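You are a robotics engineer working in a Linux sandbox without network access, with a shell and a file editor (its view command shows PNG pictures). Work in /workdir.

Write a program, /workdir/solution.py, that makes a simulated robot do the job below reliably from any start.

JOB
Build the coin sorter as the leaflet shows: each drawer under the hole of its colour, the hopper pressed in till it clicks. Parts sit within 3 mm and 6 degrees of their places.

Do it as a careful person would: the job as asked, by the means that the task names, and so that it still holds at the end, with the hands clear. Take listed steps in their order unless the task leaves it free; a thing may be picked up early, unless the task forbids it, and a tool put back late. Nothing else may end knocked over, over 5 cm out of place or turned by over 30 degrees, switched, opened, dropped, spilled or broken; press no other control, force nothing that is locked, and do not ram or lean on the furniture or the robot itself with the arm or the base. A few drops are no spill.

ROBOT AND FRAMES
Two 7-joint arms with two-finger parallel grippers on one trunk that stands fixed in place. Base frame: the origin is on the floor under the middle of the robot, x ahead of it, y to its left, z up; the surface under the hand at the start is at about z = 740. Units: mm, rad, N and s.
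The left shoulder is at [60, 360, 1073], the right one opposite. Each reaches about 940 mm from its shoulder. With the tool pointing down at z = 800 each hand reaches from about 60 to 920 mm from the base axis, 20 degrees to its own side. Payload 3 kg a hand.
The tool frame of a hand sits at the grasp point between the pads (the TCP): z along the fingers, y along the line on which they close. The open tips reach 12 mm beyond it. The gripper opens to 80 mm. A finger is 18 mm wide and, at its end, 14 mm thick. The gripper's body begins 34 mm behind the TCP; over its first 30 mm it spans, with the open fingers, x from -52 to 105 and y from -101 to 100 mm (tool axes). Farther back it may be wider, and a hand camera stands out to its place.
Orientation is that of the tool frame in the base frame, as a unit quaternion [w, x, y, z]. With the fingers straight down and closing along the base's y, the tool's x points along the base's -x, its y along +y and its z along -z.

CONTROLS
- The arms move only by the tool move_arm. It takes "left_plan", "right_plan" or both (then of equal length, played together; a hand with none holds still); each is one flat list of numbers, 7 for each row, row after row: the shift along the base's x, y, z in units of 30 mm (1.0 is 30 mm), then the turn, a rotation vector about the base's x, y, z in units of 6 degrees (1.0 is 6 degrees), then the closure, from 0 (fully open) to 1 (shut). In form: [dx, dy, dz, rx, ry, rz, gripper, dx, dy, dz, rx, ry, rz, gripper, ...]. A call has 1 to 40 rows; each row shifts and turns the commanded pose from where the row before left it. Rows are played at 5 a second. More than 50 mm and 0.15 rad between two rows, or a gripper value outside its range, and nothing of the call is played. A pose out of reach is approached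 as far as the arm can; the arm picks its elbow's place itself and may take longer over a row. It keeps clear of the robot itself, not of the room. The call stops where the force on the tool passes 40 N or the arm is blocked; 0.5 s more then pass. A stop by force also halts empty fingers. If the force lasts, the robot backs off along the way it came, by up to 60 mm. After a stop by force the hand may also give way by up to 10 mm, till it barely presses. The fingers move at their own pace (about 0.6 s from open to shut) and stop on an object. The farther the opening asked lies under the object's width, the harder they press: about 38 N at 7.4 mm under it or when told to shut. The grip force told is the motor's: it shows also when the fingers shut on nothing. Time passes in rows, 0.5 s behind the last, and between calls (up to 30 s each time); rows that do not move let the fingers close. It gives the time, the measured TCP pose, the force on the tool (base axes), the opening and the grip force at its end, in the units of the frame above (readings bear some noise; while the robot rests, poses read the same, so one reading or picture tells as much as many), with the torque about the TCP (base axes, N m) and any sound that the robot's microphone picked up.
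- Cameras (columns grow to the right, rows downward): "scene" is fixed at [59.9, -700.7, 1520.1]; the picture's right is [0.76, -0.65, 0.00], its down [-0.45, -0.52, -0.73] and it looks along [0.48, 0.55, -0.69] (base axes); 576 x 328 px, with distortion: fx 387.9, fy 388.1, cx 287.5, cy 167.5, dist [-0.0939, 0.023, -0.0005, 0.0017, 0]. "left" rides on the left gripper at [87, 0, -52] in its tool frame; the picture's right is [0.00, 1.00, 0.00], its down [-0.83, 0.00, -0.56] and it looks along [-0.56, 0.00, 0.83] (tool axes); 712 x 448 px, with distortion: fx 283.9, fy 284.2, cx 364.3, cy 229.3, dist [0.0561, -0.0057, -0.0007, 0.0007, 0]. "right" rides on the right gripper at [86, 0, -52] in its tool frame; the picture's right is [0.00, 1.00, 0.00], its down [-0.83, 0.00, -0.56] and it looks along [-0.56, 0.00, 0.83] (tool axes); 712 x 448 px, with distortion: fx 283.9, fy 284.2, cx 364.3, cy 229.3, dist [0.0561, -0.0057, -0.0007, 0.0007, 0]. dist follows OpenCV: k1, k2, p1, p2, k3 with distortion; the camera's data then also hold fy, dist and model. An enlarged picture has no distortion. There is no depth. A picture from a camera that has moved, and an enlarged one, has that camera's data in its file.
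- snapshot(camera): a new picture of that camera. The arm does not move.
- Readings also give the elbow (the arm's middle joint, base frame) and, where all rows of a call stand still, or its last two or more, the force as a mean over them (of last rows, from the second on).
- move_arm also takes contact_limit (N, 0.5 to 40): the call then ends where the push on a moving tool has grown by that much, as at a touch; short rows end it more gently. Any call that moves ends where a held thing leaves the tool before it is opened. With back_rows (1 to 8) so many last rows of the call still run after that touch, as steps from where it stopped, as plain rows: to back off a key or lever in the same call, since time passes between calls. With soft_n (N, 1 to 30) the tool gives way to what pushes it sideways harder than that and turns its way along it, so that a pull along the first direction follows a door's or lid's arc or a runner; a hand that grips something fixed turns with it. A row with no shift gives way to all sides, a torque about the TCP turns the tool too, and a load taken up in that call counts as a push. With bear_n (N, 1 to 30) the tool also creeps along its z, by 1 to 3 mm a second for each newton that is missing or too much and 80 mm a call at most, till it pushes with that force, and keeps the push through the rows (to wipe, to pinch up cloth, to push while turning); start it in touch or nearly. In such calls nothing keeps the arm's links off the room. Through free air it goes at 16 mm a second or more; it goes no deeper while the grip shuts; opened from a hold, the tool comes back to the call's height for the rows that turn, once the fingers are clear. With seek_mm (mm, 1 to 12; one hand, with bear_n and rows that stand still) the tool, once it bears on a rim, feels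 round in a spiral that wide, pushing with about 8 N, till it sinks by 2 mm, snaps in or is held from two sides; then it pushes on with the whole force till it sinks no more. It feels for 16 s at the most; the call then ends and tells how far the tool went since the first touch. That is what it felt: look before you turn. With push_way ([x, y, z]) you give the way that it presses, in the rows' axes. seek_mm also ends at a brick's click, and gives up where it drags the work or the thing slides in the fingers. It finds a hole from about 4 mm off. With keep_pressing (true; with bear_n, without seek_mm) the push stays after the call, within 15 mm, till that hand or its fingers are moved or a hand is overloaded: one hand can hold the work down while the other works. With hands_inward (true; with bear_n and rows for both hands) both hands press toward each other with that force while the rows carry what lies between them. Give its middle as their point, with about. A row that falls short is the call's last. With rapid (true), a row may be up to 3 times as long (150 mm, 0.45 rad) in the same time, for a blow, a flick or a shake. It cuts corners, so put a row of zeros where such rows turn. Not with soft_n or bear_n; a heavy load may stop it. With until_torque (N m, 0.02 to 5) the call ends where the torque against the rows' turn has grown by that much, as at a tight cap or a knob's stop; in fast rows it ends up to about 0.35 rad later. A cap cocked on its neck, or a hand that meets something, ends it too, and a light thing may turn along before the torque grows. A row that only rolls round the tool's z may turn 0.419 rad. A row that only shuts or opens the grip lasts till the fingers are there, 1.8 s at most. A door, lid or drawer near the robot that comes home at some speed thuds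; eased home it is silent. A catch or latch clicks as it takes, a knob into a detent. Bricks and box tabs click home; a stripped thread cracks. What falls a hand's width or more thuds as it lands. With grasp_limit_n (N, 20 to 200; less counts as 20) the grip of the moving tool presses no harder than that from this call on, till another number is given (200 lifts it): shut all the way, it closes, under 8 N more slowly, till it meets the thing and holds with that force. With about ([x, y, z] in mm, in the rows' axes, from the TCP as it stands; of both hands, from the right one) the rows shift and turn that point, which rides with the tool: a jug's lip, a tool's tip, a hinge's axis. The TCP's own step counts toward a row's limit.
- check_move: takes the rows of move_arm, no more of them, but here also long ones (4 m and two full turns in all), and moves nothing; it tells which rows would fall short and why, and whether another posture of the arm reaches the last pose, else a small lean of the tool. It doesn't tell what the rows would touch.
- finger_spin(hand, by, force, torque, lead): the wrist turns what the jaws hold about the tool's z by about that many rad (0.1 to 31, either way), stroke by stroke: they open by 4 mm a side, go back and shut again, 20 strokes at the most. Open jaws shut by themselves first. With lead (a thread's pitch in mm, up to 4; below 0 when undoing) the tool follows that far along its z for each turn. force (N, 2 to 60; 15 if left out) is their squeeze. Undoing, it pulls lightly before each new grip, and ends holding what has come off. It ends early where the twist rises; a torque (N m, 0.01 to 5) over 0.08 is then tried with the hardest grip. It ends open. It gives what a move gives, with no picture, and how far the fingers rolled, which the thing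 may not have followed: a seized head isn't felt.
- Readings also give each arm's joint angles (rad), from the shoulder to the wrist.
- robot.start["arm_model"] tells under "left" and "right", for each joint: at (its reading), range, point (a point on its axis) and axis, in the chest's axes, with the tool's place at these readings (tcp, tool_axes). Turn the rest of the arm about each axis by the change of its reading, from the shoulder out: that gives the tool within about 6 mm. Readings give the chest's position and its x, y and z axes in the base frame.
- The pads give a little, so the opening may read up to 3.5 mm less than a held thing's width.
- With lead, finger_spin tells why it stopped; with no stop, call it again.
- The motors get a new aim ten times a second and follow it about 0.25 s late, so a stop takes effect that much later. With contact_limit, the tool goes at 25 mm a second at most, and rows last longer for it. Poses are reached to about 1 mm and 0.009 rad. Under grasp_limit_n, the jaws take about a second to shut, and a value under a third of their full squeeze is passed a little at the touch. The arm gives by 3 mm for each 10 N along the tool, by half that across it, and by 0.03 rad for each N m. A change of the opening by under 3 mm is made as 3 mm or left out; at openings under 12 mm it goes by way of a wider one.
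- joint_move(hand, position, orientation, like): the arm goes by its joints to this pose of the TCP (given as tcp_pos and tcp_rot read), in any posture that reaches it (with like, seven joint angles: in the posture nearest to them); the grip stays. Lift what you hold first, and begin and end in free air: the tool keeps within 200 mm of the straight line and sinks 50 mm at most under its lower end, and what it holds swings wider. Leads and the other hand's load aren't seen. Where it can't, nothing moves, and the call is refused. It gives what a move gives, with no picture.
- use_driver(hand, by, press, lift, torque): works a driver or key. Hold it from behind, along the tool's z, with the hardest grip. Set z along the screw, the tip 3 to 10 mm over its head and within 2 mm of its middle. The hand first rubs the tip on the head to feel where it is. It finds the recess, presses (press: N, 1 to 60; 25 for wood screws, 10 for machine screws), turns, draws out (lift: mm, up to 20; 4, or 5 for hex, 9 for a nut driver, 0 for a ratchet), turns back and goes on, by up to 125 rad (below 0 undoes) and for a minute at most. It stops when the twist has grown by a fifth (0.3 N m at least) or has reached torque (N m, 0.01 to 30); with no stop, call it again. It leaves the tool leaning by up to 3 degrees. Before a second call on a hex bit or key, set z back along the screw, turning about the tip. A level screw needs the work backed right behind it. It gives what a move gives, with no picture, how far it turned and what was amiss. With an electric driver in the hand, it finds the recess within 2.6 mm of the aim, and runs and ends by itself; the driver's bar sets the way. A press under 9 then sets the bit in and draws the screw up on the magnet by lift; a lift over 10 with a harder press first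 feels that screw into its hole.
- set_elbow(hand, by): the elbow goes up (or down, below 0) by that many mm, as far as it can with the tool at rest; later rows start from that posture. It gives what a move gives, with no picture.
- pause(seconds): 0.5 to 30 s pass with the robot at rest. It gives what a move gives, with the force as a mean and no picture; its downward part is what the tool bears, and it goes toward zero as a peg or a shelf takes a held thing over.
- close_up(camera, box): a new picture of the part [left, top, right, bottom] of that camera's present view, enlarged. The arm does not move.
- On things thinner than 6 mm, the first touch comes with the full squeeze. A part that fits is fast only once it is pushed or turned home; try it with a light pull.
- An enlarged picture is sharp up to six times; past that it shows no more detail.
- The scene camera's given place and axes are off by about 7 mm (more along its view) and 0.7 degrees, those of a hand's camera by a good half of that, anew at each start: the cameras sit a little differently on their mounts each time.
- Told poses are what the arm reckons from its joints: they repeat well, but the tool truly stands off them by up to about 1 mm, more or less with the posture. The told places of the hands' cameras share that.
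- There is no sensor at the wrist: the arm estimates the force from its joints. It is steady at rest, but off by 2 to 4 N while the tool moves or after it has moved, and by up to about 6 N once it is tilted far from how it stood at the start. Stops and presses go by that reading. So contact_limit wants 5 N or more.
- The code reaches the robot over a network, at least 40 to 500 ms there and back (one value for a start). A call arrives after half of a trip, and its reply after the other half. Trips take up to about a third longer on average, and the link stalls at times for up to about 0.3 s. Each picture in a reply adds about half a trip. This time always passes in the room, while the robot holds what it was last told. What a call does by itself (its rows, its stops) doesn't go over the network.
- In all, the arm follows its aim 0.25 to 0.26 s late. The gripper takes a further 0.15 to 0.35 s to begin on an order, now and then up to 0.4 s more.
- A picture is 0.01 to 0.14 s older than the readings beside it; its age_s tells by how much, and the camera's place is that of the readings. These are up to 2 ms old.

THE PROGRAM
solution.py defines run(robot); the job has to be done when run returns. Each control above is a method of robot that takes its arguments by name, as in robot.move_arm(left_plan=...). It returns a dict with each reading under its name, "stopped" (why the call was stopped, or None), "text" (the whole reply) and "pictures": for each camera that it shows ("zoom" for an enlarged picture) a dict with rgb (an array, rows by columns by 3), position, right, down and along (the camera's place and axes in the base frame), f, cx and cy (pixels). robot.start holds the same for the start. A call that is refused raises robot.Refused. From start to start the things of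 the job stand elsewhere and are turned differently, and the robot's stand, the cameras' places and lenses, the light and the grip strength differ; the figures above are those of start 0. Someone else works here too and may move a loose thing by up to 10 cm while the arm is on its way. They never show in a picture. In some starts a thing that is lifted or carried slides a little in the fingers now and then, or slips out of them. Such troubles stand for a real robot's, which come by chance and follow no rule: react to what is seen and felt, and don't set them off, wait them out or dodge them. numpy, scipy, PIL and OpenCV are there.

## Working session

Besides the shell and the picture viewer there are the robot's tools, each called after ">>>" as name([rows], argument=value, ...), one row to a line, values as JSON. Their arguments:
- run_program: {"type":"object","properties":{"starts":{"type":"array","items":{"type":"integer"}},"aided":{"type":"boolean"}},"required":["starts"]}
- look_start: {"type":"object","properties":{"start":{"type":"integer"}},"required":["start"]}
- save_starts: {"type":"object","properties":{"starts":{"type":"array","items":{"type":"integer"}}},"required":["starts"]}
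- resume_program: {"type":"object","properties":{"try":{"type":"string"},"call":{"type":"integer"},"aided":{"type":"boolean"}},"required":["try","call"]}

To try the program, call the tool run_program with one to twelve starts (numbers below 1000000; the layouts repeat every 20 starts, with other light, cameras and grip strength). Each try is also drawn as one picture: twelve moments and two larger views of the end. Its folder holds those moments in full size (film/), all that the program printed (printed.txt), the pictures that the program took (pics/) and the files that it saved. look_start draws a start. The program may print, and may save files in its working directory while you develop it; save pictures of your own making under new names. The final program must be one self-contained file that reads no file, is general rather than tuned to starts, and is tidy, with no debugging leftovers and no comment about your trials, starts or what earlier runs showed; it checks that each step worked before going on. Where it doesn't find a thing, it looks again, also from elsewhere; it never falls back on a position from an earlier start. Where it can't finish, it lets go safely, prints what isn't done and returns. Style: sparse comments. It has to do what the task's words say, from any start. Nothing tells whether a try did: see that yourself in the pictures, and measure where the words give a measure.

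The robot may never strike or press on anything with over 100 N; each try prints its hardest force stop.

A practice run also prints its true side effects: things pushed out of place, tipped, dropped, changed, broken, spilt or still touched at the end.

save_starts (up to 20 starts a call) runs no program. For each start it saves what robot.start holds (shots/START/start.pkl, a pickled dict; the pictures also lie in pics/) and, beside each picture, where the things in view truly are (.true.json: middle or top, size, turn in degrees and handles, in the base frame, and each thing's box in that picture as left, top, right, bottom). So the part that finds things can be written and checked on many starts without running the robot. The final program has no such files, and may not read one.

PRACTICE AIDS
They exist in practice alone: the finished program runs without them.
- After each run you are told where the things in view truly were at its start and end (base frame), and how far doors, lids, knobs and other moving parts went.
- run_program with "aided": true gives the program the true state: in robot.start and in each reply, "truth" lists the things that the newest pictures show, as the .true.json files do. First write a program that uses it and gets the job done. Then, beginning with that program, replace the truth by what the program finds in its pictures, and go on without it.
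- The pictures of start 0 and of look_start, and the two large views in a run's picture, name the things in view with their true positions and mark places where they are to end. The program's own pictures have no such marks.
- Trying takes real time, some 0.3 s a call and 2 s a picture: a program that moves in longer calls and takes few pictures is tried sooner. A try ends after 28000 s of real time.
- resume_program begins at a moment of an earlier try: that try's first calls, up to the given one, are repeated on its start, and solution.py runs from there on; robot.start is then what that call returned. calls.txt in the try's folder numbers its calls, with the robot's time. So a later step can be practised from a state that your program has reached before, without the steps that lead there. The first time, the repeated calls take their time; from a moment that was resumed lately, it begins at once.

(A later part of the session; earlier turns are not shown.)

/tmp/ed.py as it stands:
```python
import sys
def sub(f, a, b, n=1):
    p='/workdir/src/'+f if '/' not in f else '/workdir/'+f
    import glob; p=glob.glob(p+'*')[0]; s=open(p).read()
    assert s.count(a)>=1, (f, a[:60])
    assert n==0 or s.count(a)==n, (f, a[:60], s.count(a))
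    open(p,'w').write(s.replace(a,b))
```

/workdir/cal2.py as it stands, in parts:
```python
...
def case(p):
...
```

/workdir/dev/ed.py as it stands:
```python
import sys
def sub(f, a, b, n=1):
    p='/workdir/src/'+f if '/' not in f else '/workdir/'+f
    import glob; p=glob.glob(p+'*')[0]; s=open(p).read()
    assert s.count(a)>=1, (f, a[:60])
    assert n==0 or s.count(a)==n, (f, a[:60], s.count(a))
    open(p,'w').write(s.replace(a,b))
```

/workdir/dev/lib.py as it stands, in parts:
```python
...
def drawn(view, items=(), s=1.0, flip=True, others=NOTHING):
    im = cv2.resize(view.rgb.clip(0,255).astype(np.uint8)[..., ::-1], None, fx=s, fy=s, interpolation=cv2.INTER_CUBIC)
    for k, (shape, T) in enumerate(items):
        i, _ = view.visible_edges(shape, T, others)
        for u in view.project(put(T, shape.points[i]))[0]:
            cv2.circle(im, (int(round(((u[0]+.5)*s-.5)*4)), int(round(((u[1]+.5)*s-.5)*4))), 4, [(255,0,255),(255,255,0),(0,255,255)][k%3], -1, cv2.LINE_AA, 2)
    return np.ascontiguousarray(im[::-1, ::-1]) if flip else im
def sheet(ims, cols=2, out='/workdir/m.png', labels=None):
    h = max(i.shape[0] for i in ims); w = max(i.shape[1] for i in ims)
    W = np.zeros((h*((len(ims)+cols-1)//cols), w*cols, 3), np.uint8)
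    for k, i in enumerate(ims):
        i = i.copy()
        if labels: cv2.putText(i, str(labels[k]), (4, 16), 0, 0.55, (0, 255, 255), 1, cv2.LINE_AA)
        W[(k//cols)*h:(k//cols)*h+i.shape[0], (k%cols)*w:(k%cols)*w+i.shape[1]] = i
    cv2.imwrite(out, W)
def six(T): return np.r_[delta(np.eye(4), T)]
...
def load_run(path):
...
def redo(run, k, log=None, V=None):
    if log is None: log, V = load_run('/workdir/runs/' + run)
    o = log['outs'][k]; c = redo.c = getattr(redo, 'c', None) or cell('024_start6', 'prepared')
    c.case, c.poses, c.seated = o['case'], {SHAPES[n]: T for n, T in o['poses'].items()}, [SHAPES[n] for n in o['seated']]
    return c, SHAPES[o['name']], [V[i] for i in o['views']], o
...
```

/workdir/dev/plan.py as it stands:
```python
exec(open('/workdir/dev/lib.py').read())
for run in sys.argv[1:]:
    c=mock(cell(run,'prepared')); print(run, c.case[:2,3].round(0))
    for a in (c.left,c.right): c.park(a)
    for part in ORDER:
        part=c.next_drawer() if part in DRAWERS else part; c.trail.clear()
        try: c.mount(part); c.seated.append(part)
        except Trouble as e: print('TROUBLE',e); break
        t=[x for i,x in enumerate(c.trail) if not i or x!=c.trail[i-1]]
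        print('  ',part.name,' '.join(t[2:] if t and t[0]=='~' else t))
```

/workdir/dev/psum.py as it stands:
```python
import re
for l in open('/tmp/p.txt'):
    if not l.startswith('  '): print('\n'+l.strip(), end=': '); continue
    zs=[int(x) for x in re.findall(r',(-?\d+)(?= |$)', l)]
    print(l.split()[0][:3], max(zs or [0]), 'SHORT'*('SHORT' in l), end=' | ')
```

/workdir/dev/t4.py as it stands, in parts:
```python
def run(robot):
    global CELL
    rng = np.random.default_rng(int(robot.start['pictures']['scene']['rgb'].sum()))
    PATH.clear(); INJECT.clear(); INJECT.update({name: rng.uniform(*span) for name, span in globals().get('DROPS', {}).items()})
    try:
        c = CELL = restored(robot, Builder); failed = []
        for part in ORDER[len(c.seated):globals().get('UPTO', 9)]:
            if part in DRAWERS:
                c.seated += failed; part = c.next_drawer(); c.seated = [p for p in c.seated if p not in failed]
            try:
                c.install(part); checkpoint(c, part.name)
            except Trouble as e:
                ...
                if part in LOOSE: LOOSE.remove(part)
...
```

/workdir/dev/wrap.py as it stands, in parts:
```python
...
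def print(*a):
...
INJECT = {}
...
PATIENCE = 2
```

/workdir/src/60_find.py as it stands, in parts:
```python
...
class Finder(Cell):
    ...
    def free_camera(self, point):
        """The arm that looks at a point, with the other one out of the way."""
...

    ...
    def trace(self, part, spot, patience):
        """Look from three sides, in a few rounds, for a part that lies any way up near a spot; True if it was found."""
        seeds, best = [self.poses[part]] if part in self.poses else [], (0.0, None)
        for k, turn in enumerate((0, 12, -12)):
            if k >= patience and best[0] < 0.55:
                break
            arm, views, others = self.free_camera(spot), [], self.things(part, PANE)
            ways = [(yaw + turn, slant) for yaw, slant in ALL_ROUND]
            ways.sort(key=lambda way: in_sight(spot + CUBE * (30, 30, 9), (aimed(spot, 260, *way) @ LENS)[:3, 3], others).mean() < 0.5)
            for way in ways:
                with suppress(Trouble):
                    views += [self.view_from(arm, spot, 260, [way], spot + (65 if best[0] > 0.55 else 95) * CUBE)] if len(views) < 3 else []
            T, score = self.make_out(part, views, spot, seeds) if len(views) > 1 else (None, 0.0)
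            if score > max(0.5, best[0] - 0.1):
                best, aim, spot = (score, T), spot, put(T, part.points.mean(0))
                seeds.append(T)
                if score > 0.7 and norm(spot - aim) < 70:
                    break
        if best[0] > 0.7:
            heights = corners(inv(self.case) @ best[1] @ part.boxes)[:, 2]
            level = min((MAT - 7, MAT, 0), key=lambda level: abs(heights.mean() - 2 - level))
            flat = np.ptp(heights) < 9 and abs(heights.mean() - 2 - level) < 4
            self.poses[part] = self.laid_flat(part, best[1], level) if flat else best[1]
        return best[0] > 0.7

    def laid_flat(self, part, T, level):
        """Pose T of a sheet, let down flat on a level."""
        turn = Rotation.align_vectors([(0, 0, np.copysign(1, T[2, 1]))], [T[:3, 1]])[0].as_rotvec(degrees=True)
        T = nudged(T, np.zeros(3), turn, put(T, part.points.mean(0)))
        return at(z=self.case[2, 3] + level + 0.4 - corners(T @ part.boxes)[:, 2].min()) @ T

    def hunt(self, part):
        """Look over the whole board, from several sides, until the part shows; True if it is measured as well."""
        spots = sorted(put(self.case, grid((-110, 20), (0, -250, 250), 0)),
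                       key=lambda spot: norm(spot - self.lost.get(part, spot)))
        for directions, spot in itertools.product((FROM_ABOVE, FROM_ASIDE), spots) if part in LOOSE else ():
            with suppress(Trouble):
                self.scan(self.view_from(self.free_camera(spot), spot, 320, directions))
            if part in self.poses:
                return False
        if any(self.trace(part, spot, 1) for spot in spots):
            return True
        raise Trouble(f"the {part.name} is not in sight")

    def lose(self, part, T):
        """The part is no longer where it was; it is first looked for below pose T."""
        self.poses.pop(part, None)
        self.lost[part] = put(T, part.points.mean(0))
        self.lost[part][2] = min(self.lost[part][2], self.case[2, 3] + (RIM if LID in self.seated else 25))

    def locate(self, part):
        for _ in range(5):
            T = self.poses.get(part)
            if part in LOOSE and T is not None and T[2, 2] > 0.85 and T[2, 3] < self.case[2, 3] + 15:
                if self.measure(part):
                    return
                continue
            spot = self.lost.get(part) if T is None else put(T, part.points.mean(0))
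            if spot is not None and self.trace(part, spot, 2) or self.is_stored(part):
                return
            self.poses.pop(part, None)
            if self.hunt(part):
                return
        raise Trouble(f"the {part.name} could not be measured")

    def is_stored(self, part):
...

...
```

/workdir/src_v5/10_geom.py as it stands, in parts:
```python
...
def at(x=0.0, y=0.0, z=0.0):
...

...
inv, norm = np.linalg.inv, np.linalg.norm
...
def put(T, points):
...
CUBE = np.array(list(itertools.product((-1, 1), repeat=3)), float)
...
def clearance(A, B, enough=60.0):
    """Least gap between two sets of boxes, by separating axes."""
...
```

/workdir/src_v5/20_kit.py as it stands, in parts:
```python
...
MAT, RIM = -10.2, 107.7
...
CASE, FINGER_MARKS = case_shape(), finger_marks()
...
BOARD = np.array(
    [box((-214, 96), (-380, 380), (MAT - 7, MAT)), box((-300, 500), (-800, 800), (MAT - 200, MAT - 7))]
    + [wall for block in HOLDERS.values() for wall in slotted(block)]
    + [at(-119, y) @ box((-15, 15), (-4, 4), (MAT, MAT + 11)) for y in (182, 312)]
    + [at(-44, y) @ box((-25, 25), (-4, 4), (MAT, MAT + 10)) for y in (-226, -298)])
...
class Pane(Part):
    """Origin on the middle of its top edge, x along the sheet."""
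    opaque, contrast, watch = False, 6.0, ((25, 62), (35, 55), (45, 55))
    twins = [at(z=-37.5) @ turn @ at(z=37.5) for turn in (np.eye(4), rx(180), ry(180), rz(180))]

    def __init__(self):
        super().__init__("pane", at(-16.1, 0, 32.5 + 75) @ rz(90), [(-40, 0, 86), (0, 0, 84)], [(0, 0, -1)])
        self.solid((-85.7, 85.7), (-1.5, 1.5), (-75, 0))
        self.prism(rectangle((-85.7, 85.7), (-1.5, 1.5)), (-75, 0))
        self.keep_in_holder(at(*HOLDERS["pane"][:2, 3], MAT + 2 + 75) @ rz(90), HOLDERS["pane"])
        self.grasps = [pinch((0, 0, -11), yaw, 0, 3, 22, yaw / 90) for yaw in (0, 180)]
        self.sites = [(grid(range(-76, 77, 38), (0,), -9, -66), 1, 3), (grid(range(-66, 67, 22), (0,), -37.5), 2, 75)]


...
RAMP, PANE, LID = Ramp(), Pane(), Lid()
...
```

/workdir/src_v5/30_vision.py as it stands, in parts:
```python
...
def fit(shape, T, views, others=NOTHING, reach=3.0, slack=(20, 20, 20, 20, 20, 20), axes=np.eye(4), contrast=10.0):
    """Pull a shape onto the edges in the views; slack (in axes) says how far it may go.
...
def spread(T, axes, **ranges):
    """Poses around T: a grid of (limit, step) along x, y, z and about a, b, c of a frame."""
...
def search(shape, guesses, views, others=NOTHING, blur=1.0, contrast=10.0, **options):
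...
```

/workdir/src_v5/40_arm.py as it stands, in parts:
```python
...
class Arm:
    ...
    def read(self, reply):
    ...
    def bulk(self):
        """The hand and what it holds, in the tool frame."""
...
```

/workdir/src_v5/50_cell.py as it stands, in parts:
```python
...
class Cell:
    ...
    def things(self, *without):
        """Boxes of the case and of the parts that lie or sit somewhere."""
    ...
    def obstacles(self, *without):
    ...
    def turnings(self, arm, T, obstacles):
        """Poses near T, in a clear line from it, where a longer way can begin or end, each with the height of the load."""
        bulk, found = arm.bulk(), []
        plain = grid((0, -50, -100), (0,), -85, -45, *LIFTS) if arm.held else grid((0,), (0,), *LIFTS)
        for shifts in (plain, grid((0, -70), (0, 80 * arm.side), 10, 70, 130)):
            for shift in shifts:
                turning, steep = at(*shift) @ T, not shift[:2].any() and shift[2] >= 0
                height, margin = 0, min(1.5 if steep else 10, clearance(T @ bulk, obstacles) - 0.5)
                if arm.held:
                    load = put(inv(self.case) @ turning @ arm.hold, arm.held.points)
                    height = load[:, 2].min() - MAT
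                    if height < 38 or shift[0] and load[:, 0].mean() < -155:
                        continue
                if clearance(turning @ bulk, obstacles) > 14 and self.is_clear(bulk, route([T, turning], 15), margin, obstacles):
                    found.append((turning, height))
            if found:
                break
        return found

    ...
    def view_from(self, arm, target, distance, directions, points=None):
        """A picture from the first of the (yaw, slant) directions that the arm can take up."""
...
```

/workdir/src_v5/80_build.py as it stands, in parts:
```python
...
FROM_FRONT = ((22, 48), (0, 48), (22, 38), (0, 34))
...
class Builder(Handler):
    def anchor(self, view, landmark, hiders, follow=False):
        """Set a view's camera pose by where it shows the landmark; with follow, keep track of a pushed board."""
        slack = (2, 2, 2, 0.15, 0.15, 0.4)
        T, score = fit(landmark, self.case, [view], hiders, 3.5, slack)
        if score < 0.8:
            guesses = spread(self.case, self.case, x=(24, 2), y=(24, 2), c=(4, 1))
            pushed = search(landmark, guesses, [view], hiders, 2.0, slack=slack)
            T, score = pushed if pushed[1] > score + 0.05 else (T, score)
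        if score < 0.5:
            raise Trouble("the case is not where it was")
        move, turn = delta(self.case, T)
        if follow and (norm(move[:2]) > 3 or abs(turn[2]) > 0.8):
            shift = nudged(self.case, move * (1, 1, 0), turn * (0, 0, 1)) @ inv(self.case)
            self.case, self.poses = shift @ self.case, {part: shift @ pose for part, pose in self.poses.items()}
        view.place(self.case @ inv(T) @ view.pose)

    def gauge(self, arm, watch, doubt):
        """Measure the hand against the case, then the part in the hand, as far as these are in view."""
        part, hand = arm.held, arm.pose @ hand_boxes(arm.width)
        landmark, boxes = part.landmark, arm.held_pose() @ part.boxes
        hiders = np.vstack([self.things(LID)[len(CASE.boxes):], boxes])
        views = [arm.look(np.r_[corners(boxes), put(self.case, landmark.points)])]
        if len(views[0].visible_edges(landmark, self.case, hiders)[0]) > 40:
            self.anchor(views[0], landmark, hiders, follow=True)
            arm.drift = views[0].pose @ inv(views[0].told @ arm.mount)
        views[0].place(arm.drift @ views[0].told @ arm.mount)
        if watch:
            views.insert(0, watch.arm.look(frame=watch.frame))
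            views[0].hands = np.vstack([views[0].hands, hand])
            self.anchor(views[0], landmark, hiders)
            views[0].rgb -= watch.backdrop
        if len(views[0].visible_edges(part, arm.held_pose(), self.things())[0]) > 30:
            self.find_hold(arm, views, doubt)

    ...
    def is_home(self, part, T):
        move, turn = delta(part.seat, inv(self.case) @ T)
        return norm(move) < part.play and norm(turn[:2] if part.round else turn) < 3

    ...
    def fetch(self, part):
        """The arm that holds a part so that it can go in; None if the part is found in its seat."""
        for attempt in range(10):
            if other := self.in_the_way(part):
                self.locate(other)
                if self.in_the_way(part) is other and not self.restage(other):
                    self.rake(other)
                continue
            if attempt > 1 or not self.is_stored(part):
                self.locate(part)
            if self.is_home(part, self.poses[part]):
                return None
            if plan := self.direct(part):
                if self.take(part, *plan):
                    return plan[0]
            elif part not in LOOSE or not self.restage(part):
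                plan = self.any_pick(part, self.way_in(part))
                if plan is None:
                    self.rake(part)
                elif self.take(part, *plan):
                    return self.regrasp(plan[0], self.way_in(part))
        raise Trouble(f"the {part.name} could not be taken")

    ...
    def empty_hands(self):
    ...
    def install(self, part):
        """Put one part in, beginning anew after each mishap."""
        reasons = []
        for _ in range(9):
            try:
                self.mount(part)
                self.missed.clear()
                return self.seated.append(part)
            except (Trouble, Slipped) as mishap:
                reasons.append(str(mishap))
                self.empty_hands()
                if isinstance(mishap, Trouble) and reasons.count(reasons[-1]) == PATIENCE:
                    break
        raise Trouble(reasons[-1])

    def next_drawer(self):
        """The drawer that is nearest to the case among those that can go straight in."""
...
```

```bash
cd /workdir; for r in 229 223; do echo == $r; grep -v -E "gauge|recheck|^located|^path" runs/042_start$r/dbg.txt | sed -E 's/\(the readings are from after the stop\); th//; s/array//g' | cut -c1-170; done
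```

```text
== 229
t87 grip short divider left True 3.6 [-19.   0. -17. -95.   0. 153.] [ 0.  0. 50.] [ 0.  0. 25.] 
t101 INJECTED drop short divider [-165.   89.   73.]
t104 MISHAP the short divider slipped out of the hand v 16
  make_out short divider (([-200.,  127.,   -9.]), ([-0.26,  0.96, -0.01])) 0.87 v [17, 18, 19]
t150 grip yellow drawer left False 69.1 [-15.   0.  21.   0.   0.   0.] [ 0.  0. 50.] [ 0.  0. 50.] 
RAKED short divider
  make_out short divider (([-200.,  128.,   -9.]), ([-0.27,  0.96, -0.  ])) 0.9 v [25, 26, 27]
t186   ! left stopped in row 12 (left hand): the force on the tool changed by as much as was asked; the commanded pose now l  [ 1.2  0.3 -0.8] [347.4  80.5 763.3]
t188   ! left stopped in row 2 (left hand): the force on the tool changed by as much as was asked; the commanded pose now li  [ 0.3 -0.2 -1.9] [347.3  80.4 763.3]
t191   ! left stopped in row 13 (left hand): the force on the tool passed its limit at 40 N (the readings are from after the  [-0.7  0.1  0.7] [370.6  94.4 763.2]
RAKED short divider
  make_out short divider (([-179.,  139.,   -9.]), ([-0.26,  0.97, -0.01])) 0.96 v [29, 30, 31]
t233 grip short divider left True 50.0 [  0.  11. -36. -69.  69.  69.] [ 0.  0. 50.] [ 0.  0. 50.] snug
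t235 HANDOVER from left False
t256 grip short divider right True 28.8 [   0.    0.  -78.  127. -127.    0.] [ 15. -57.  55.]  
t263 HANDOVER from left True
t286 grip short divider left True 3.6 [-19.   0. -17. -95.   0. 153.] [21. 68. 37.]  
t292 HANDOVER from right True
t345 INSPECT short divider True 0.89 [-0.4 -0.4 -0.1  0.1 -0.6  0.2] v 47
t364 grip tall divider left True 3.6 [-19.   0. -17. -95.   0. 153.] [ 0.  0. 50.] [ 0.  0. 25.] 
t373 INJECTED drop tall divider [ 37. 165.  72.]
t386 MISHAP the left arm did not get through: None v 50
t399   ! left stopped in row 7 (left hand): the force on the tool changed by as much as was asked; the commanded pose now li  [ 1.9 -0.5  3.1] [ 439.5 -192.7  834.9]
t401   ! left stopped in row 3 (left hand): the force on the tool changed by as much as was asked; the commanded pose now li  [ 1.2 -0.6  2.1] [ 439.4 -192.9  834.9]
t404 LAID [ -89. -144.   77.    0.    0.   -0.]
  make_out tall divider (([ -89., -145.,   47.]), ([ 0.01, -0.  ,  1.  ])) 0.67 v [52, 53, 54]
  make_out tall divider (([ -90., -144.,   36.]), ([-0.01, -0.  ,  1.  ])) 0.79 v [55, 56, 57]
t459 grip tall divider right True 3.6 [-19.   0. -17. -95.   0. 153.] [ 0.  0. 50.] [ 0.  0. 50.] 
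t494   ! right stopped in row 28 (right hand): the force on the tool changed by as much as was asked; the commanded pose now   [ 1.3 -1.8  4.7] [538.6 -18.3 818.1]
t512 INSPECT tall divider True 0.82 [-0.3  0.4 -0.3 -0.3 -0.3  0. ] v 67
t548 grip ramp left True 2.2 [ 5. 17. 20.  0. 30.  0.] [ 0.  0. 50.] [ 0.  0. 50.] 
t562 LAID [-89. 264. -10.   0.   0.  -0.]
t590 grip ramp left True 2.2 [-52. -17.  17.   0.   0.   0.] [ 0.  0. 50.] [ 0.  0. 50.] 
t637 INSPECT ramp True 0.95 [-0.8 -0.2  0.4  0.1  0.1  0.7] v 83
t656 grip pane right True 2.5 [  0.   0. -11.   0.   0.   0.] [ 0.  0. 50.] [ 0.  0. 25.] 
t670 SLID pane [-1.4  2.3 -0.3] 0.82 v 88
t688 INJECTED drop pane [-17.   1. 134.]
t681 MISHAP the pane slipped out of the hand v 90
  make_out pane (([-17.,  -5.,  68.]), ([0., 0., 1.])) 0.91 v [91, 92, 93]
t738 grip pane right True 2.5 [  0.   0. -11.   0.   0.   0.] [ 0.  0. 50.] [ 0.  0. 50.] 
t750 MISHAP the right arm did not get through: None v 96
t769   ! right stopped in row 3 (right hand): the force on the tool changed by as much as was asked; the commanded pose now l  [ 0.8 -0.6  2. ] [506.7 169.2 848.5]
t771   ! right stopped in row 3 (right hand): the force on the tool changed by as much as was asked; the commanded pose now l  [1.3 1.  1.6] [507.9 168.7 848.9]
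t774 LAID [-41. 216.  65.   0.   0.  -0.]
  make_out pane (([114.,  20.,  47.]), ([ 0.57,  0.39, -0.73])) 0.53 v [98, 99, 100]
  make_out pane (([136.,  28.,  27.]), ([ 0.59,  0.4 , -0.7 ])) 0.49 v [101, 102, 103]
  make_out pane (([-15.,   5.,  91.]), ([-0.01, -0.94,  0.34])) 0.45 v [104, 105, 106]
  make_out pane (([-13.,  -6.,  50.]), ([ 0.96,  0.08, -0.27])) 0.6 v [107, 108, 109]
  make_out pane (([-16.,   0.,  47.]), ([-0.89, -0.23,  0.4 ])) 0.43 v [110, 111, 112]
  make_out pane (([-12.,  -6.,  38.]), ([ 0.04, -0.11,  0.99])) 0.58 v [113, 114, 115]
  make_out pane None 0.0 v [116, 117, 118]
  make_out pane (([  62., -247.,   50.]), ([0.07, 0.07, 0.99])) 0.26 v [119, 120, 121]
  make_out pane None 0.0 v [122, 123, 124]
  make_out pane None 0.0 v [125, 126, 127]
t972 MISHAP the pane is not in sight v 127
  make_out pane (([138.,  11.,  25.]), ([ 0.5 ,  0.02, -0.87])) 0.36 v [128, 129, 130]
  make_out pane (([130.,   4.,  39.]), ([ 0.41,  0.51, -0.75])) 0.36 v [131, 132, 133]
  make_out pane (([-15.,  15., 102.]), ([-0.  ,  0.94,  0.33])) 0.48 v [134, 135, 136]
  make_out pane (([-11.,   1.,  52.]), ([-0.97, -0.04,  0.25])) 0.53 v [137, 138, 139]
  make_out pane None 0.0 v [140, 141, 142]
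  make_out pane (([-51., -87., 111.]), ([ 0.89,  0.42, -0.16])) 0.61 v [143, 144, 145]
  make_out pane (([-12.,  -4.,  44.]), ([ 0.94,  0.1 , -0.34])) 0.61 v [146, 147, 148]
  make_out pane (([-12.,  -6.,  46.]), ([ 0.92,  0.14, -0.36])) 0.54 v [149, 150, 151]
  make_out pane None 0.0 v [152, 153, 154]
  make_out pane None 0.0 v [155, 156, 157]
t1198 MISHAP the pane is not in sight v 157
t1198 FAILED pane the pane is not in sight
t1198 DONE ['pane']
== 223
t95 grip short divider left True 3.6 [-19.   0. -17. -95.   0. 153.] [ 0.  0. 50.] [ 0.  0. 25.] 
t108 INJECTED drop short divider [-121.  107.   72.]
t111 MISHAP the short divider slipped out of the hand v 16
  make_out short divider (([-80., 153.,  -9.]), ([0.2 , 0.98, 0.01])) 0.87 v [17, 18, 19]
  make_out short divider (([-80., 153.,  -8.]), ([0.2 , 0.98, 0.  ])) 0.87 v [20, 21, 22]
t188 grip yellow drawer left True 53.5 [  0. -16.  21.   0.   0.  90.] [ 0.  0. 50.] [ 0.  0. 50.] 
t202 LAID [-65. 336. -10.   0.   0. -45.]
RAKED short divider
  make_out short divider (([-80., 153.,  -9.]), ([ 0.21,  0.98, -0.  ])) 0.9 v [30, 31, 32]
t242   ! left stopped in row 12 (left hand): the force on the tool changed by as much as was asked; the commanded pose now l  [0.9 1.4 1.8] [618.2 101.2 763.6]
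t244   ! left stopped in row 2 (left hand): the force on the tool changed by as much as was asked; the commanded pose now li  [1.2 0.5 0.9] [616.8 101.  764. ]
RAKED short divider
  make_out short divider (([-114.,   92.,   -9.]), ([ 0.21,  0.98, -0.  ])) 0.89 v [34, 35, 36]
t300   ! left stopped in row 11 (left hand): the force on the tool changed by as much as was asked; the commanded pose now l  [0.1 1.  1.4] [583.3  44.7 763.6]
t301   ! left stopped in row 2 (left hand): the force on the tool changed by as much as was asked; the commanded pose now li  [0.  1.  0.9] [583.4  44.5 763.6]
RAKED short divider
  make_out short divider (([-147.,  111.,   -9.]), ([ 0.21,  0.98, -0.01])) 0.92 v [38, 39, 40]
t347   ! left stopped in row 1 (left hand): the force on the tool passed its limit at 40 N (the readings are from after the   [0.3 0.6 3.4] [549.2  58.2 759.4]
t347 grip short divider left True 50.0 [ -0. -11. -36.  69. -69.  69.] [ 0.  0. 50.] [ 0.  0. 50.] snug
t349 MISHAP the short divider slipped out of the hand v 42
  make_out short divider (([-147.,  111.,   -9.]), ([ 0.21,  0.98, -0.  ])) 0.84 v [43, 44, 45]
t389 grip short divider left True 50.0 [  0.  11. -36. -69.  69.  69.] [ 0.  0. 50.] [ 0.  0. 50.] snug
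t391 HANDOVER from left False
t418 grip short divider right True 28.8 [   0.    0.  -78.  127. -127.    0.] [ 14. -56.  55.]  
t425 HANDOVER from left True
t451 grip short divider left True 3.6 [-19.   0. -17. -95.   0. 153.] [21. 68. 37.]  
t457 HANDOVER from right True
t499   ! left stopped in row 21 (left hand): the force on the tool changed by as much as was asked; the commanded pose now l  [3.5 0.7 4.6] [690.3 -78.9 803. ]
t516 INSPECT short divider True 0.83 [ 0.  -0.7 -0.2  0.3 -0.1  0.3] v 61
t536 grip tall divider left True 3.6 [-19.   0. -17. -95.   0. 153.] [ 0.  0. 50.] [ 0.  0. 25.] 
t555 INJECTED drop tall divider [-100.   30.  103.]
t558 MISHAP the tall divider slipped out of the hand v 64
  make_out tall divider None 0.0 v [65, 66, 67]
  make_out tall divider (([-254.,   51.,   53.]), ([ 0.18, -0.68,  0.71])) 0.25 v [68, 69, 70]
  make_out tall divider (([-10.,  29.,  66.]), ([ 0.81,  0.03, -0.59])) 0.38 v [71, 72, 73]
  make_out tall divider (([-100.,   28.,   37.]), ([ 0.  , -0.07,  1.  ])) 0.84 v [74, 75, 76]
  make_out tall divider (([-100.,   27.,   36.]), ([-0.  , -0.06,  1.  ])) 0.79 v [77, 78, 79]
t691 grip tall divider left True 3.6 [-19.   0. -17. -95.   0. 153.] [ 0.  0. 50.] [ 0.  0. 50.] 
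t743 INSPECT tall divider True 0.74 [-0.4 -0.1 -0.1  0.  -0.6  0.3] v 89
t771 grip ramp left True 2.1 [-52. -17.  17.   0.   0.   0.] [ 0.  0. 50.] [ 0.  0. 50.] 
t814 INSPECT ramp True 0.93 [-1.5 -0.1  0.5  0.1  0.2  0.3] v 99
t837 grip pane right True 2.5 [  0.   0. -11.   0.   0.   0.] [ 0.  0. 50.] [ 0.  0. 25.] 
t858 INJECTED drop pane [-37.   0. 155.]
t860   ! right None {'heard': 'thud'} [-0.9 -1.5 -1.8] [659.3 -49.4 940.2]
t852 MISHAP the pane slipped out of the hand v 104
  make_out pane (([-31.,  -4.,  32.]), ([-0.08,  0.  ,  1.  ])) 0.76 v [105, 106, 107]
t909 grip pane right True 2.2 [-0.  0.  2.  0.  0.  0.] [ 0.  0. 50.] [ 0.  0. 50.] 
t936 grip pane left True 2.5 [  0.   0. -11.   0.   0.   0.] [-1. 80. -0.]  
t943 HANDOVER from right True
t959 SLID pane [0.7 2.6 0.2] 0.85 v 115
t996 INSPECT pane True 0.85 [-0.9 -0.2 -0.  -0.3 -0.2 -0.4] v 120
t1002 DONE []
```

```bash
cd /workdir; for r in 029 031 032 033 034 041; do grep -H SLID runs/${r}_*/dbg.txt | sed 's/runs.//; s/.dbg.txt//' | cut -c1-90; done | awk '{print}' | head -40; cat > /tmp/a.py <<'E'
exec(open('/workdir/dev/lib.py').read())
log,V=load_run('/workdir/runs/042_start229')
k=[i for i,o in enumerate(log['outs']) if o['views'][0]==98][0]
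c,part,views,o=redo('',k,log,V)
print(six(c.case), o['spot'], [six(s) for s in o['seeds']])
ims=[drawn(V[i],[(PANE,o['seeds'][0]),(CASE,c.case)],0.8) for i in (97,98,99,100)]
sheet(ims)
for s in o['seeds']:
    T,sc=fit(part,s,views,c.things(part),7.0,contrast=6.0); print(six(T),sc,clearance(T@part.boxes,c.obstacles(part)), clearance(T@part.boxes,np.vstack([c.case@CASE.boxes[1:],(c.case@BOARD)[:2]])))
E
python3 /tmp/a.py
```

```text
029_start20:t592 SLID red drawer [ 0.4 -0.  -4.6] 0.98 v 66
029_start26:t273 SLID ramp [1.2 2.3 0.3] 0.96 v 39
031_start27:t525 SLID yellow drawer [ 0.5  0.  -4.7] 0.99 v 75
031_start27:t596 SLID green drawer [ 0.9  0.4 -5.1] 0.96 v 84
032_start104:t485 SLID pane [ 5.7  0.  -0. ] 0.88 v 64
032_start110:t779 SLID pane [-1.6 -2.3  0.4] 0.67 v 106
032_start110:t896 SLID pane [-3.   0.2 -0.1] 0.75 v 120
032_start110:t922 SLID pane [-9.2 -0.1  0.6] 0.74 v 126
032_start110:t957 SLID pane [ 7.8 -1.1  0.4] 0.86 v 132
032_start110:t1035 SLID pane [-1.4  3.8 -0.6] 0.76 v 141
032_start110:t1068 SLID pane [-6.6 -3.7 -0.5] 0.87 v 149
032_start110:t1078 SLID pane [7.2 3.6 0.6] 0.83 v 151
032_start110:t1083 SLID pane [-1.8 -3.3 -0.8] 0.85 v 153
032_start110:t1113 SLID pane [3.5 3.1 1.2] 0.84 v 159
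032_start110:t1149 SLID pane [-7.5 -3.  -3.2] 0.86 v 165
032_start110:t1154 SLID pane [ 4.1 -5.6 -0.1] 0.79 v 167
032_start110:t1174 SLID pane [-1.1  5.3 -0.1] 0.82 v 169
034_start129:t94 SLID short divider [-2.2  2.8 -5.7] 0.87 v 18
034_start129:t508 SLID red drawer [ 0.3 -0.2 -2.6] 0.88 v 81
034_start134:t771 SLID green drawer [ 0.4  0.  -5. ] 0.98 v 102
034_start138:t238 SLID ramp [-0.6  3.9  2.3] 0.99 v 39
041_start201:t340 SLID pane [-2.5  1.   0. ] 0.81 v 48
[547.33 -47.93 758.32   0.     0.     0.13] [506.87 168.86 822.69] [array([506.77, 168.63, 860.19,   0.34,  -0.17,  -0.  ])]
[506.87 169.02 863.2   -0.01   1.38  -0.29] 0.34137854 19.61030699501039 38.042955546117625
```

View /workdir/m.png

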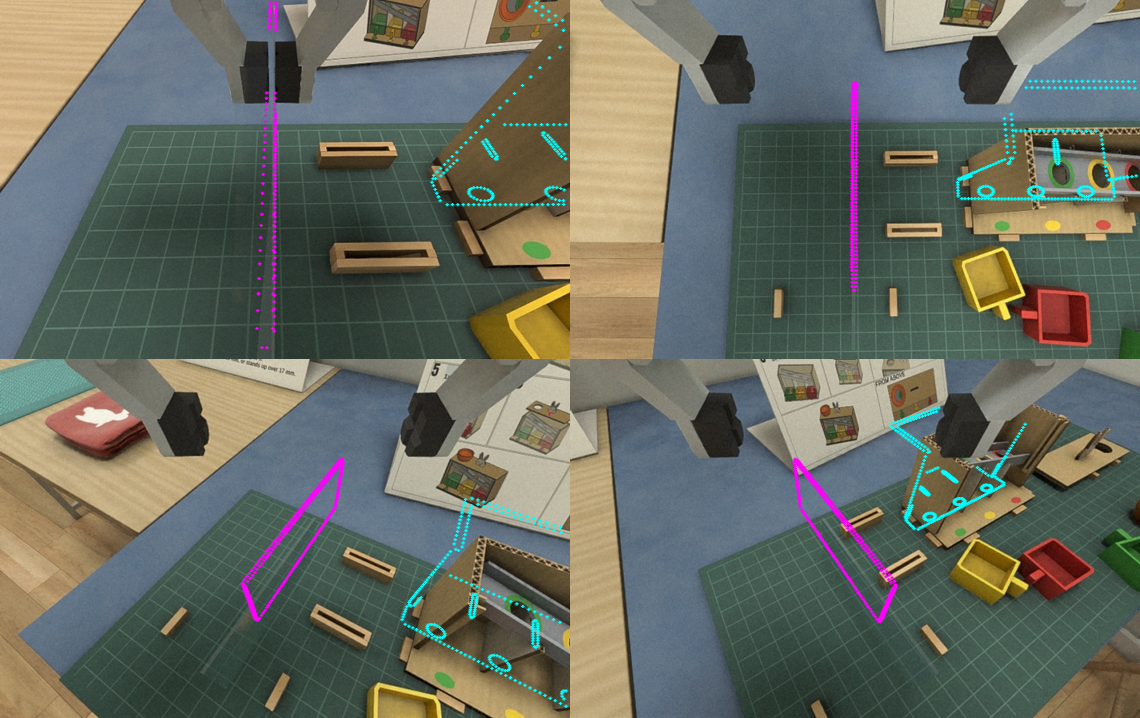

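```bash
cd /workdir; python3 - <<'E'
exec(open('/workdir/dev/ed.py').read())
sub('50','''        bulk, found = arm.bulk(), []
''','''        bulk, found = arm.bulk(), []
        gap = clearance(T @ bulk, obstacles)
''')
sub('50','''                height, margin = 0, min(1.5 if steep else 10, clearance(T @ bulk, obstacles) - 0.5)
''','''                height, margin = 0, min(1.5, gap - 0.5) if steep else np.clip(gap - 0.5, 1.5, 10)
''')
sub('60','''        seeds, best = [self.poses[part]] if part in self.poses else [], (0.0, None)
''','''        last, best = self.poses.get(part, self.lost.get(part)), (0.0, None)
        seeds = [] if last is None else [last, self.fallen(part, last)]
''')
sub('60','''    def laid_flat(self''','''    def fallen(self, part, T):
        """Where a part comes to rest that falls straight down from pose T."""
        obstacles = self.obstacles(part)
        poses = (at(z=-drop) @ T for drop in range(0, 500, 3))
        return next((pose for pose in poses if clearance(pose @ part.boxes, obstacles, 5) < 1), T)

    def laid_flat(self''')
sub('60','''                       key=lambda spot: norm(spot - self.lost.get(part, spot)))''','''                       key=lambda spot: norm(spot - self.lost.get(part, self.case)[:3, 3]))''')
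sub('60','''        self.lost[part] = put(T, part.points.mean(0))
        self.lost[part][2] = min(self.lost[part][2], self.case[2, 3] + (RIM if LID in self.seated else 25))
''','''        self.lost[part] = T
''')
sub('60','''            spot = self.lost.get(part) if T is None else put(T, part.points.mean(0))
            if spot is not None and self.trace(part, spot, 2) or self.is_stored(part):
                return
''','''            if T is not None or part in self.lost:
                spot = put(self.lost[part] if T is None else T, part.points.mean(0))
                if T is None:
                    spot[2] = min(spot[2], self.case[2, 3] + (RIM if LID in self.seated else 25))
                if self.trace(part, spot, 2) or self.is_stored(part):
                    return
''')
sub('80','''        if score < 0.8:
            guesses = spread(self.case, self.case, x=(24, 2), y=(24, 2), c=(4, 1))
            pushed = search(landmark, guesses, [view], hiders, 2.0, slack=slack)
            T, score = pushed if pushed[1] > score + 0.05 else (T, score)
''','''        for enough, reach, turn in ((0.8, 24, 4), (0.6, 66, 8)):
            if score < enough:
                guesses = spread(self.case, self.case, x=(reach, 2), y=(reach, 2), c=(turn, turn / 4))
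                pushed = search(landmark, guesses, [view], hiders, 2.0, slack=slack)
                T, score = pushed if pushed[1] > score + 0.05 and pushed[1] > 1.3 - enough else (T, score)
''')
sub('80','''    def gauge(self, arm, watch, doubt):''','''    def check_case(self):
        """Look whether the board has been pushed."""
        arm, middle = self.free_camera(self.case[:3, 3]), put(self.case, (0, 0, 45))
        view = self.view_from(arm, middle, 280, FROM_FRONT, middle + CUBE * (80, 130, 60))
        self.anchor(view, CASE, self.things(PANE)[len(CASE.boxes):], follow=True)

    def gauge(self, arm, watch, doubt):''')
sub('80','''                self.empty_hands()
                if isinstance(mishap, Trouble) and reasons.count(reasons[-1]) == PATIENCE:
                    break
''','''                self.empty_hands()
                if isinstance(mishap, Trouble) and reasons.count(reasons[-1]) == PATIENCE:
                    break
                with suppress(Trouble):
                    self.check_case()
''')
sub('80','return norm(move) < part.play and','return norm(move / part.play) < 1 and')
sub('80','''            if self.is_home(part, self.poses[part]):
''','''            if any(self.is_home(part, self.poses[part] @ twin) for twin in part.twins):
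''')
sub('20','''    opaque, contrast, watch = False, 6.0, ((25''','''    opaque, contrast, play, watch = False, 6.0, (2.2, 8, 2.2), ((25''')
E
grep -n "lost" src/*.py dev/wrap.py | cut -c1-170;  python3 dev/plan.py $(cat dev/layouts) > /tmp/p.txt; python3 dev/psum.py; for r in 221 236; do echo == $r; grep -v -E "gauge|recheck|^located|^path" runs/042_start$r/dbg.txt | sed -E 's/\(the readings are from after the stop\); th//; s/array//g; s/the force on the tool changed by as much as was asked; the commanded pose now l?i?/F/' | cut -c1-130; done
```

```text
src/60_find.py:12:        self.seated, self.lost, self.missed = [], {}, []
src/60_find.py:107:        last, best = self.poses.get(part, self.lost.get(part)), (0.0, None)
src/60_find.py:146:                       key=lambda spot: norm(spot - self.lost.get(part, self.case)[:3, 3]))
src/60_find.py:159:        self.lost[part] = T
src/60_find.py:168:            if T is not None or part in self.lost:
src/60_find.py:169:                spot = put(self.lost[part] if T is None else T, part.points.mean(0))

029_start20 [ 597. -149.]: sho 64  | tal 55  | ram 119  | pan 118  | red 46  | yel 47  | gre 47  | lid 123  | hop 125  | 
032_start102 [647. -49.]: sho 66  | tal 56  | ram 119  | pan 118  | yel 47  | red 46  | gre 46  | lid 123  | hop 125  | 
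029_start23 [697. -49.]: sho 64  | tal 56  | ram 119  | pan 118  | red 89  | yel 47  | gre 58  | lid 123  | hop 125  | 
032_start104 [647. -99.]: sho 41  | tal 56  | ram 144  | pan 118  | gre 89  | red 47  | yel 46  | lid 123  | hop 125  | 
032_start105 [546. -99.]: sho 66  | tal 55  | ram 169 SHORT | pan 118  | red 46  | yel 88  | gre 46  | lid 208  | hop 125  | 
031_start66 [747. -99.]: sho 42  | tal 56  | ram 124  | pan 146  | gre 47  | red 47  | yel 47  | lid 123  | hop 125  | 
031_start27 [ 747. -149.]: sho 41  | tal 56  | ram 119  | pan 118  | red 46  | yel 89  | gre 63  | lid 123  | hop 125  | 
032_start108 [648.   1.]: sho 41  | tal 56  | ram 119  | pan 118  | red 47  | yel 47  | gre 46  | lid 123  | hop 125  | 
031_start69 [547. -50.]: sho 41  | tal 56  | ram 119  | pan 118  | yel 87  | red 46  | gre 47  | lid 186  | hop 150  | 
032_start110 [697. -49.]: sho 65  | tal 56  | ram 119  | pan 118  | gre 46  | yel 47  | red 46  | lid 123  | hop 125  | 
033_start112 [546. -99.]: sho 66  | tal 56  | ram 119  | pan 118  | gre 72  | yel 89  | red 47  | lid 253  | hop 125  | 
027_start53 [ 647. -150.]: sho 41  | tal 55  | ram 119  | pan 118  | yel 46  | red 47  | gre 46  | lid 134  | hop 125  | 
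031_start35 [ 647. -149.]: sho 41  | tal 55  | ram 119  | pan 118  | yel 89  | gre 47  | red 47  | lid 123  | hop 125  | 
026_start36 [ 597. -148.]: sho 64  | tal 55  | ram 119  | pan 118  | red 64  | gre 46  | yel 46  | lid 123  | hop 125  | 
033_start117 [747. -99.]: sho 41  | tal 56  | ram 119  | pan 118  | yel 63  | red 46  | gre 47  | lid 123  | hop 125  | 
031_start39 [697.   1.]: sho 66  | tal 56  | ram 121  | pan 118  | yel 46  | gre 46  | red 46  | lid 123  | hop 125  | == 221
t87 grip short divider left True 3.6 [-19.   0. -17. -95.   0. 153.] [ 0.  0. 50.] [ 0.  0. 25.] 
t89 INJECTED drop short divider [-39. 165.  50.]
t110 SLID short divider [ -9.9  13.1 -10.5] 0.72 v 18
t157 INSPECT short divider True 0.84 [-0.4 -0.1 -0.1 -0.  -0.6 -0. ] v 25
t174 grip tall divider left True 3.6 [-19.   0. -17. -95.   0. 153.] [ 0.  0. 50.] [ 0.  0. 25.] 
t182 INJECTED drop tall divider [ 19. 166.  71.]
t184 MISHAP the tall divider slipped out of the hand v 28
  make_out tall divider (([ 19., 166.,  37.]), ([0., 0., 1.])) 0.88 v [29, 30, 31]
t226 grip tall divider left True 3.6 [-19.   0. -17. -95.   0. 153.] [ 0.  0. 50.] [ 0.  0. 50.] 
t280 INSPECT tall divider True 0.74 [-0.4 -0.1 -0.4  0.  -0.4 -0.1] v 41
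t302 grip ramp left True 2.1 [-15. -17.  18.   0.  -8.   0.] [ 0.  0. 50.] [ 0.  0. 50.] 
t341 INSPECT ramp True 0.95 [-1.4 -0.6  0.1  0.2  0.1  0.3] v 51
t362 grip pane right True 2.5 [  0.   0. -11.   0.   0.   0.] [ 0.  0. 50.] [ 0.  0. 25.] 
t373 INJECTED drop pane [-55.  -9. 155.]
t374   ! right None {'heard': 'thud'} [-1.7  0.6  0.3] [688.6 -55.3 939.1]
t369 MISHAP the pane slipped out of the hand v 54
  make_out pane (([-20.,  -4.,  -4.]), ([-1.  , -0.06, -0.01])) 0.71 v [55, 56, 57]
RAKED pane
  make_out pane (([-102.,   16.,    6.]), ([ 0.91,  0.02, -0.41])) 0.85 v [59, 60, 61]
t492 grip green drawer right True 53.5 [  0. -16.  21.   0.   0.  90.] [ 0.  0. 50.] [-50.  -0.   3.] 
t506 LAID [-137. -216.  -10.    0.    0.   45.]
RAKED pane
  make_out pane (([-101.,   15.,    6.]), ([ 0.91,  0.02, -0.41])) 0.75 v [69, 70, 71]
t570 grip yellow drawer left True 53.5 [ 0. 16. 21.  0.  0. 90.] [ 0.  0. 50.] [-35.  -0.  35.] 
t591 LAID [-161.  240.  -10.    0.    0.   -0.]
RAKED pane
  make_out pane (([-98.,  16.,   6.]), ([-0.92,  0.  ,  0.39])) 0.77 v [79, 80, 81]
t654 grip red drawer left True 52.9 [-15.   0.  21.   0.   0.   0.] [ 0.  0. 50.] [-35.  -0.  35.] 
t668 LAID [-65. 264. -10.   0.   0. -45.]
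RAKED pane
  make_out pane (([-98.,  16.,  -9.]), ([ 1.  ,  0.03, -0.  ])) 0.83 v [89, 90, 91]
t707   ! right stopped in row 11 (right hand): F  [-1.7  1.   1.7] [646.7 -33.  762.9]
t708   ! right stopped in row 2 (right hand): F  [-0.7  2.4 -0.4] [646.2 -32.8 762.8]
RAKED pane
  make_out pane (([-137.,   18.,   -9.]), ([-1.  , -0.02,  0.01])) 0.86 v [93, 94, 95]
t747 grip pane right True 73.8 [ -0. -11. -38.  90.   0.   0.] [ 0.  0. 50.] [ 0.  0. 50.] snug
t749 HANDOVER from right False
t775 grip pane left True 74.2 [ -44.    0.  -38.   30. -110. -110.] [-5. 77. 20.]  
t782 HANDOVER from right True
t775 HANDOVER from left False
t806 grip pane right True 74.2 [ -44.    0.  -38.   30. -110. -110.] [  0. -80.  -1.]  
t813 HANDOVER from left True
t834 grip pane left True 2.5 [  0.   0. -11.   0.   0.   0.] [29. 56. 49.]  
t841 HANDOVER from right True
t896 INSPECT pane True 0.87 [-1.1 -0.3  0.4 -0.2 -0.5 -0.2] v 114
t900 DONE []
== 236
t106 grip short divider left True 3.6 [-19.   0. -17. -95.   0. 153.] [ 0.  0. 50.] [ 0.  0. 25.] 
t139 INJECTED drop short divider [-40. -30.  80.]
t143 MISHAP the short divider slipped out of the hand v 18
  make_out short divider (([-39., -30.,  38.]), ([-0.01, -0.01,  1.  ])) 0.9 v [19, 20, 21]
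t195 grip short divider right True 3.6 [-19.   0. -17. -95.   0. 153.] [ 0.  0. 50.] [ 0.  0. 50.] 
t222 SLID short divider [ -7.5   2.2 -19. ] 0.86 v 28
t281 INSPECT short divider True 0.7 [-0.4 -0.  -0.3  0.2 -0.2  0.3] v 35
t313 grip tall divider left True 3.6 [-19.   0. -17. -95.   0. 153.] [ 0.  0. 50.] [ 0.  0. 25.] 
t323 INJECTED drop tall divider [ 25. 165.  69.]
t326 MISHAP the tall divider slipped out of the hand v 38
  make_out tall divider (([ 25., 165.,  37.]), ([0.01, 0.  , 1.  ])) 0.94 v [39, 40, 41]
t375 grip tall divider left True 3.6 [-19.   0. -17. -95.   0. 153.] [ 0.  0. 50.] [ 0.  0. 50.] 
t428   ! left stopped in row 28 (left hand): F  [2.7 1.  5. ] [ 589.8 -119.7  818. ]
t448 INSPECT tall divider True 0.8 [-0.3 -0.1 -0.4  0.1 -0.4  0.4] v 51
t482 grip ramp left True 2.2 [-52. -17.  17.   0.   0.   0.] [ 0.  0. 50.] [ 0.  0. 50.] 
t533 INSPECT ramp True 0.96 [-0.8 -0.7 -0.1  0.3  0.1  0.5] v 61
t556 grip pane right True 2.6 [  0.   0. -11.   0.   0.   0.] [ 0.  0. 50.] [ 0.  0. 25.] 
t568 INJECTED drop pane [-54. -25. 111.]
t563 MISHAP the pane slipped out of the hand v 64
  make_out pane (([-62., -25.,  -3.]), ([-0.98, -0.  , -0.19])) 0.86 v [65, 66, 67]
t652 grip red drawer right True 53.6 [  0. -16.  21.   0.   0.  90.] [ 0.  0. 50.] [ 0.  0. 50.] 
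t668 LAID [-137.  240.  -10.    0.    0.   -0.]
RAKED pane
  make_out pane (([-62., -25.,  -3.]), ([-0.98, -0.  , -0.18])) 0.83 v [75, 76, 77]
t715   ! right stopped in row 11 (right hand): F  [ 0.2 -0.6  1.3] [ 536.4 -175.2  771.9]
t717   ! right stopped in row 3 (right hand): F  [-0.1 -1.   1.1] [ 536.3 -174.4  772. ]
RAKED pane
  make_out pane (([-121.,  -59.,   -7.]), ([ 1.  , -0.02, -0.04])) 0.8 v [79, 80, 81]
t762   ! right stopped in row 11 (right hand): F  [ 1.4 -1.6  1.9] [ 477.  -186.   759.6]
t770 grip pane right True 73.8 [  22.   11.  -38.    0. -127. -127.] [ 0.  0. 50.] [ 0.  0. 50.] snug
t772 HANDOVER from right False
REFUSED right [ 476.  -185.5  894.4] [ 466.69 -149.16  932.86] [ 1.48  0.07 -1.07  2.56  0.11  0.55  1.91] [ 0.09  0.13 -0.    2.5
t788 SLID pane [4.5 0.9 1.1] 0.91 v 84
t811 grip pane left True 74.4 [ -44.    0.  -38.   30. -110. -110.] [-5. 78. 19.]  
t819 HANDOVER from right True
t846 grip pane right True 2.6 [  0.   0. -11.   0.   0.   0.] [ 28. -57.  49.]  
t855 HANDOVER from left True
t914 INSPECT pane True 0.85 [-0.2 -1.  -0.3  0.1 -0.3  0.1] v 97
t917 DONE []
```

```bash
cd /workdir; cat > /tmp/cfg.py <<'E'
DROPS = {'ramp': (20, 480), 'yellow drawer': (15, 300), 'green drawer': (15, 300), 'lid': (20, 480), 'hopper': (30, 520)}
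E
./mk /tmp/cfg.py dev/t4.py; cat > lg <<'E'
#!/bin/bash
for d in /workdir/runs/$1*; do echo "== $(basename $d)"; grep -v -E "gauge|recheck .* True|^located|^path|INSPECT .* True|HANDOVER .* False|'snap'" $d/dbg.txt | sed -E 's/\(the readings are from after the stop\); th//; s/array//g; s/the force on the tool changed by as much as was asked; the commanded pose now l?i?/F/; s/stopped in row [0-9]+ \((left|right) hand\)://; s/(grip .* (True|False) [0-9.]+) .*/\1/; s/ +/ /g; s/\.,/,/g; s/, /,/g' | awk '/INJECT|MISHAP|False|Error|DONE/{f=1} f' | cut -c1-120 | head -${2:-60}; done
E
chmod +x lg
```

```text
(no output)
```

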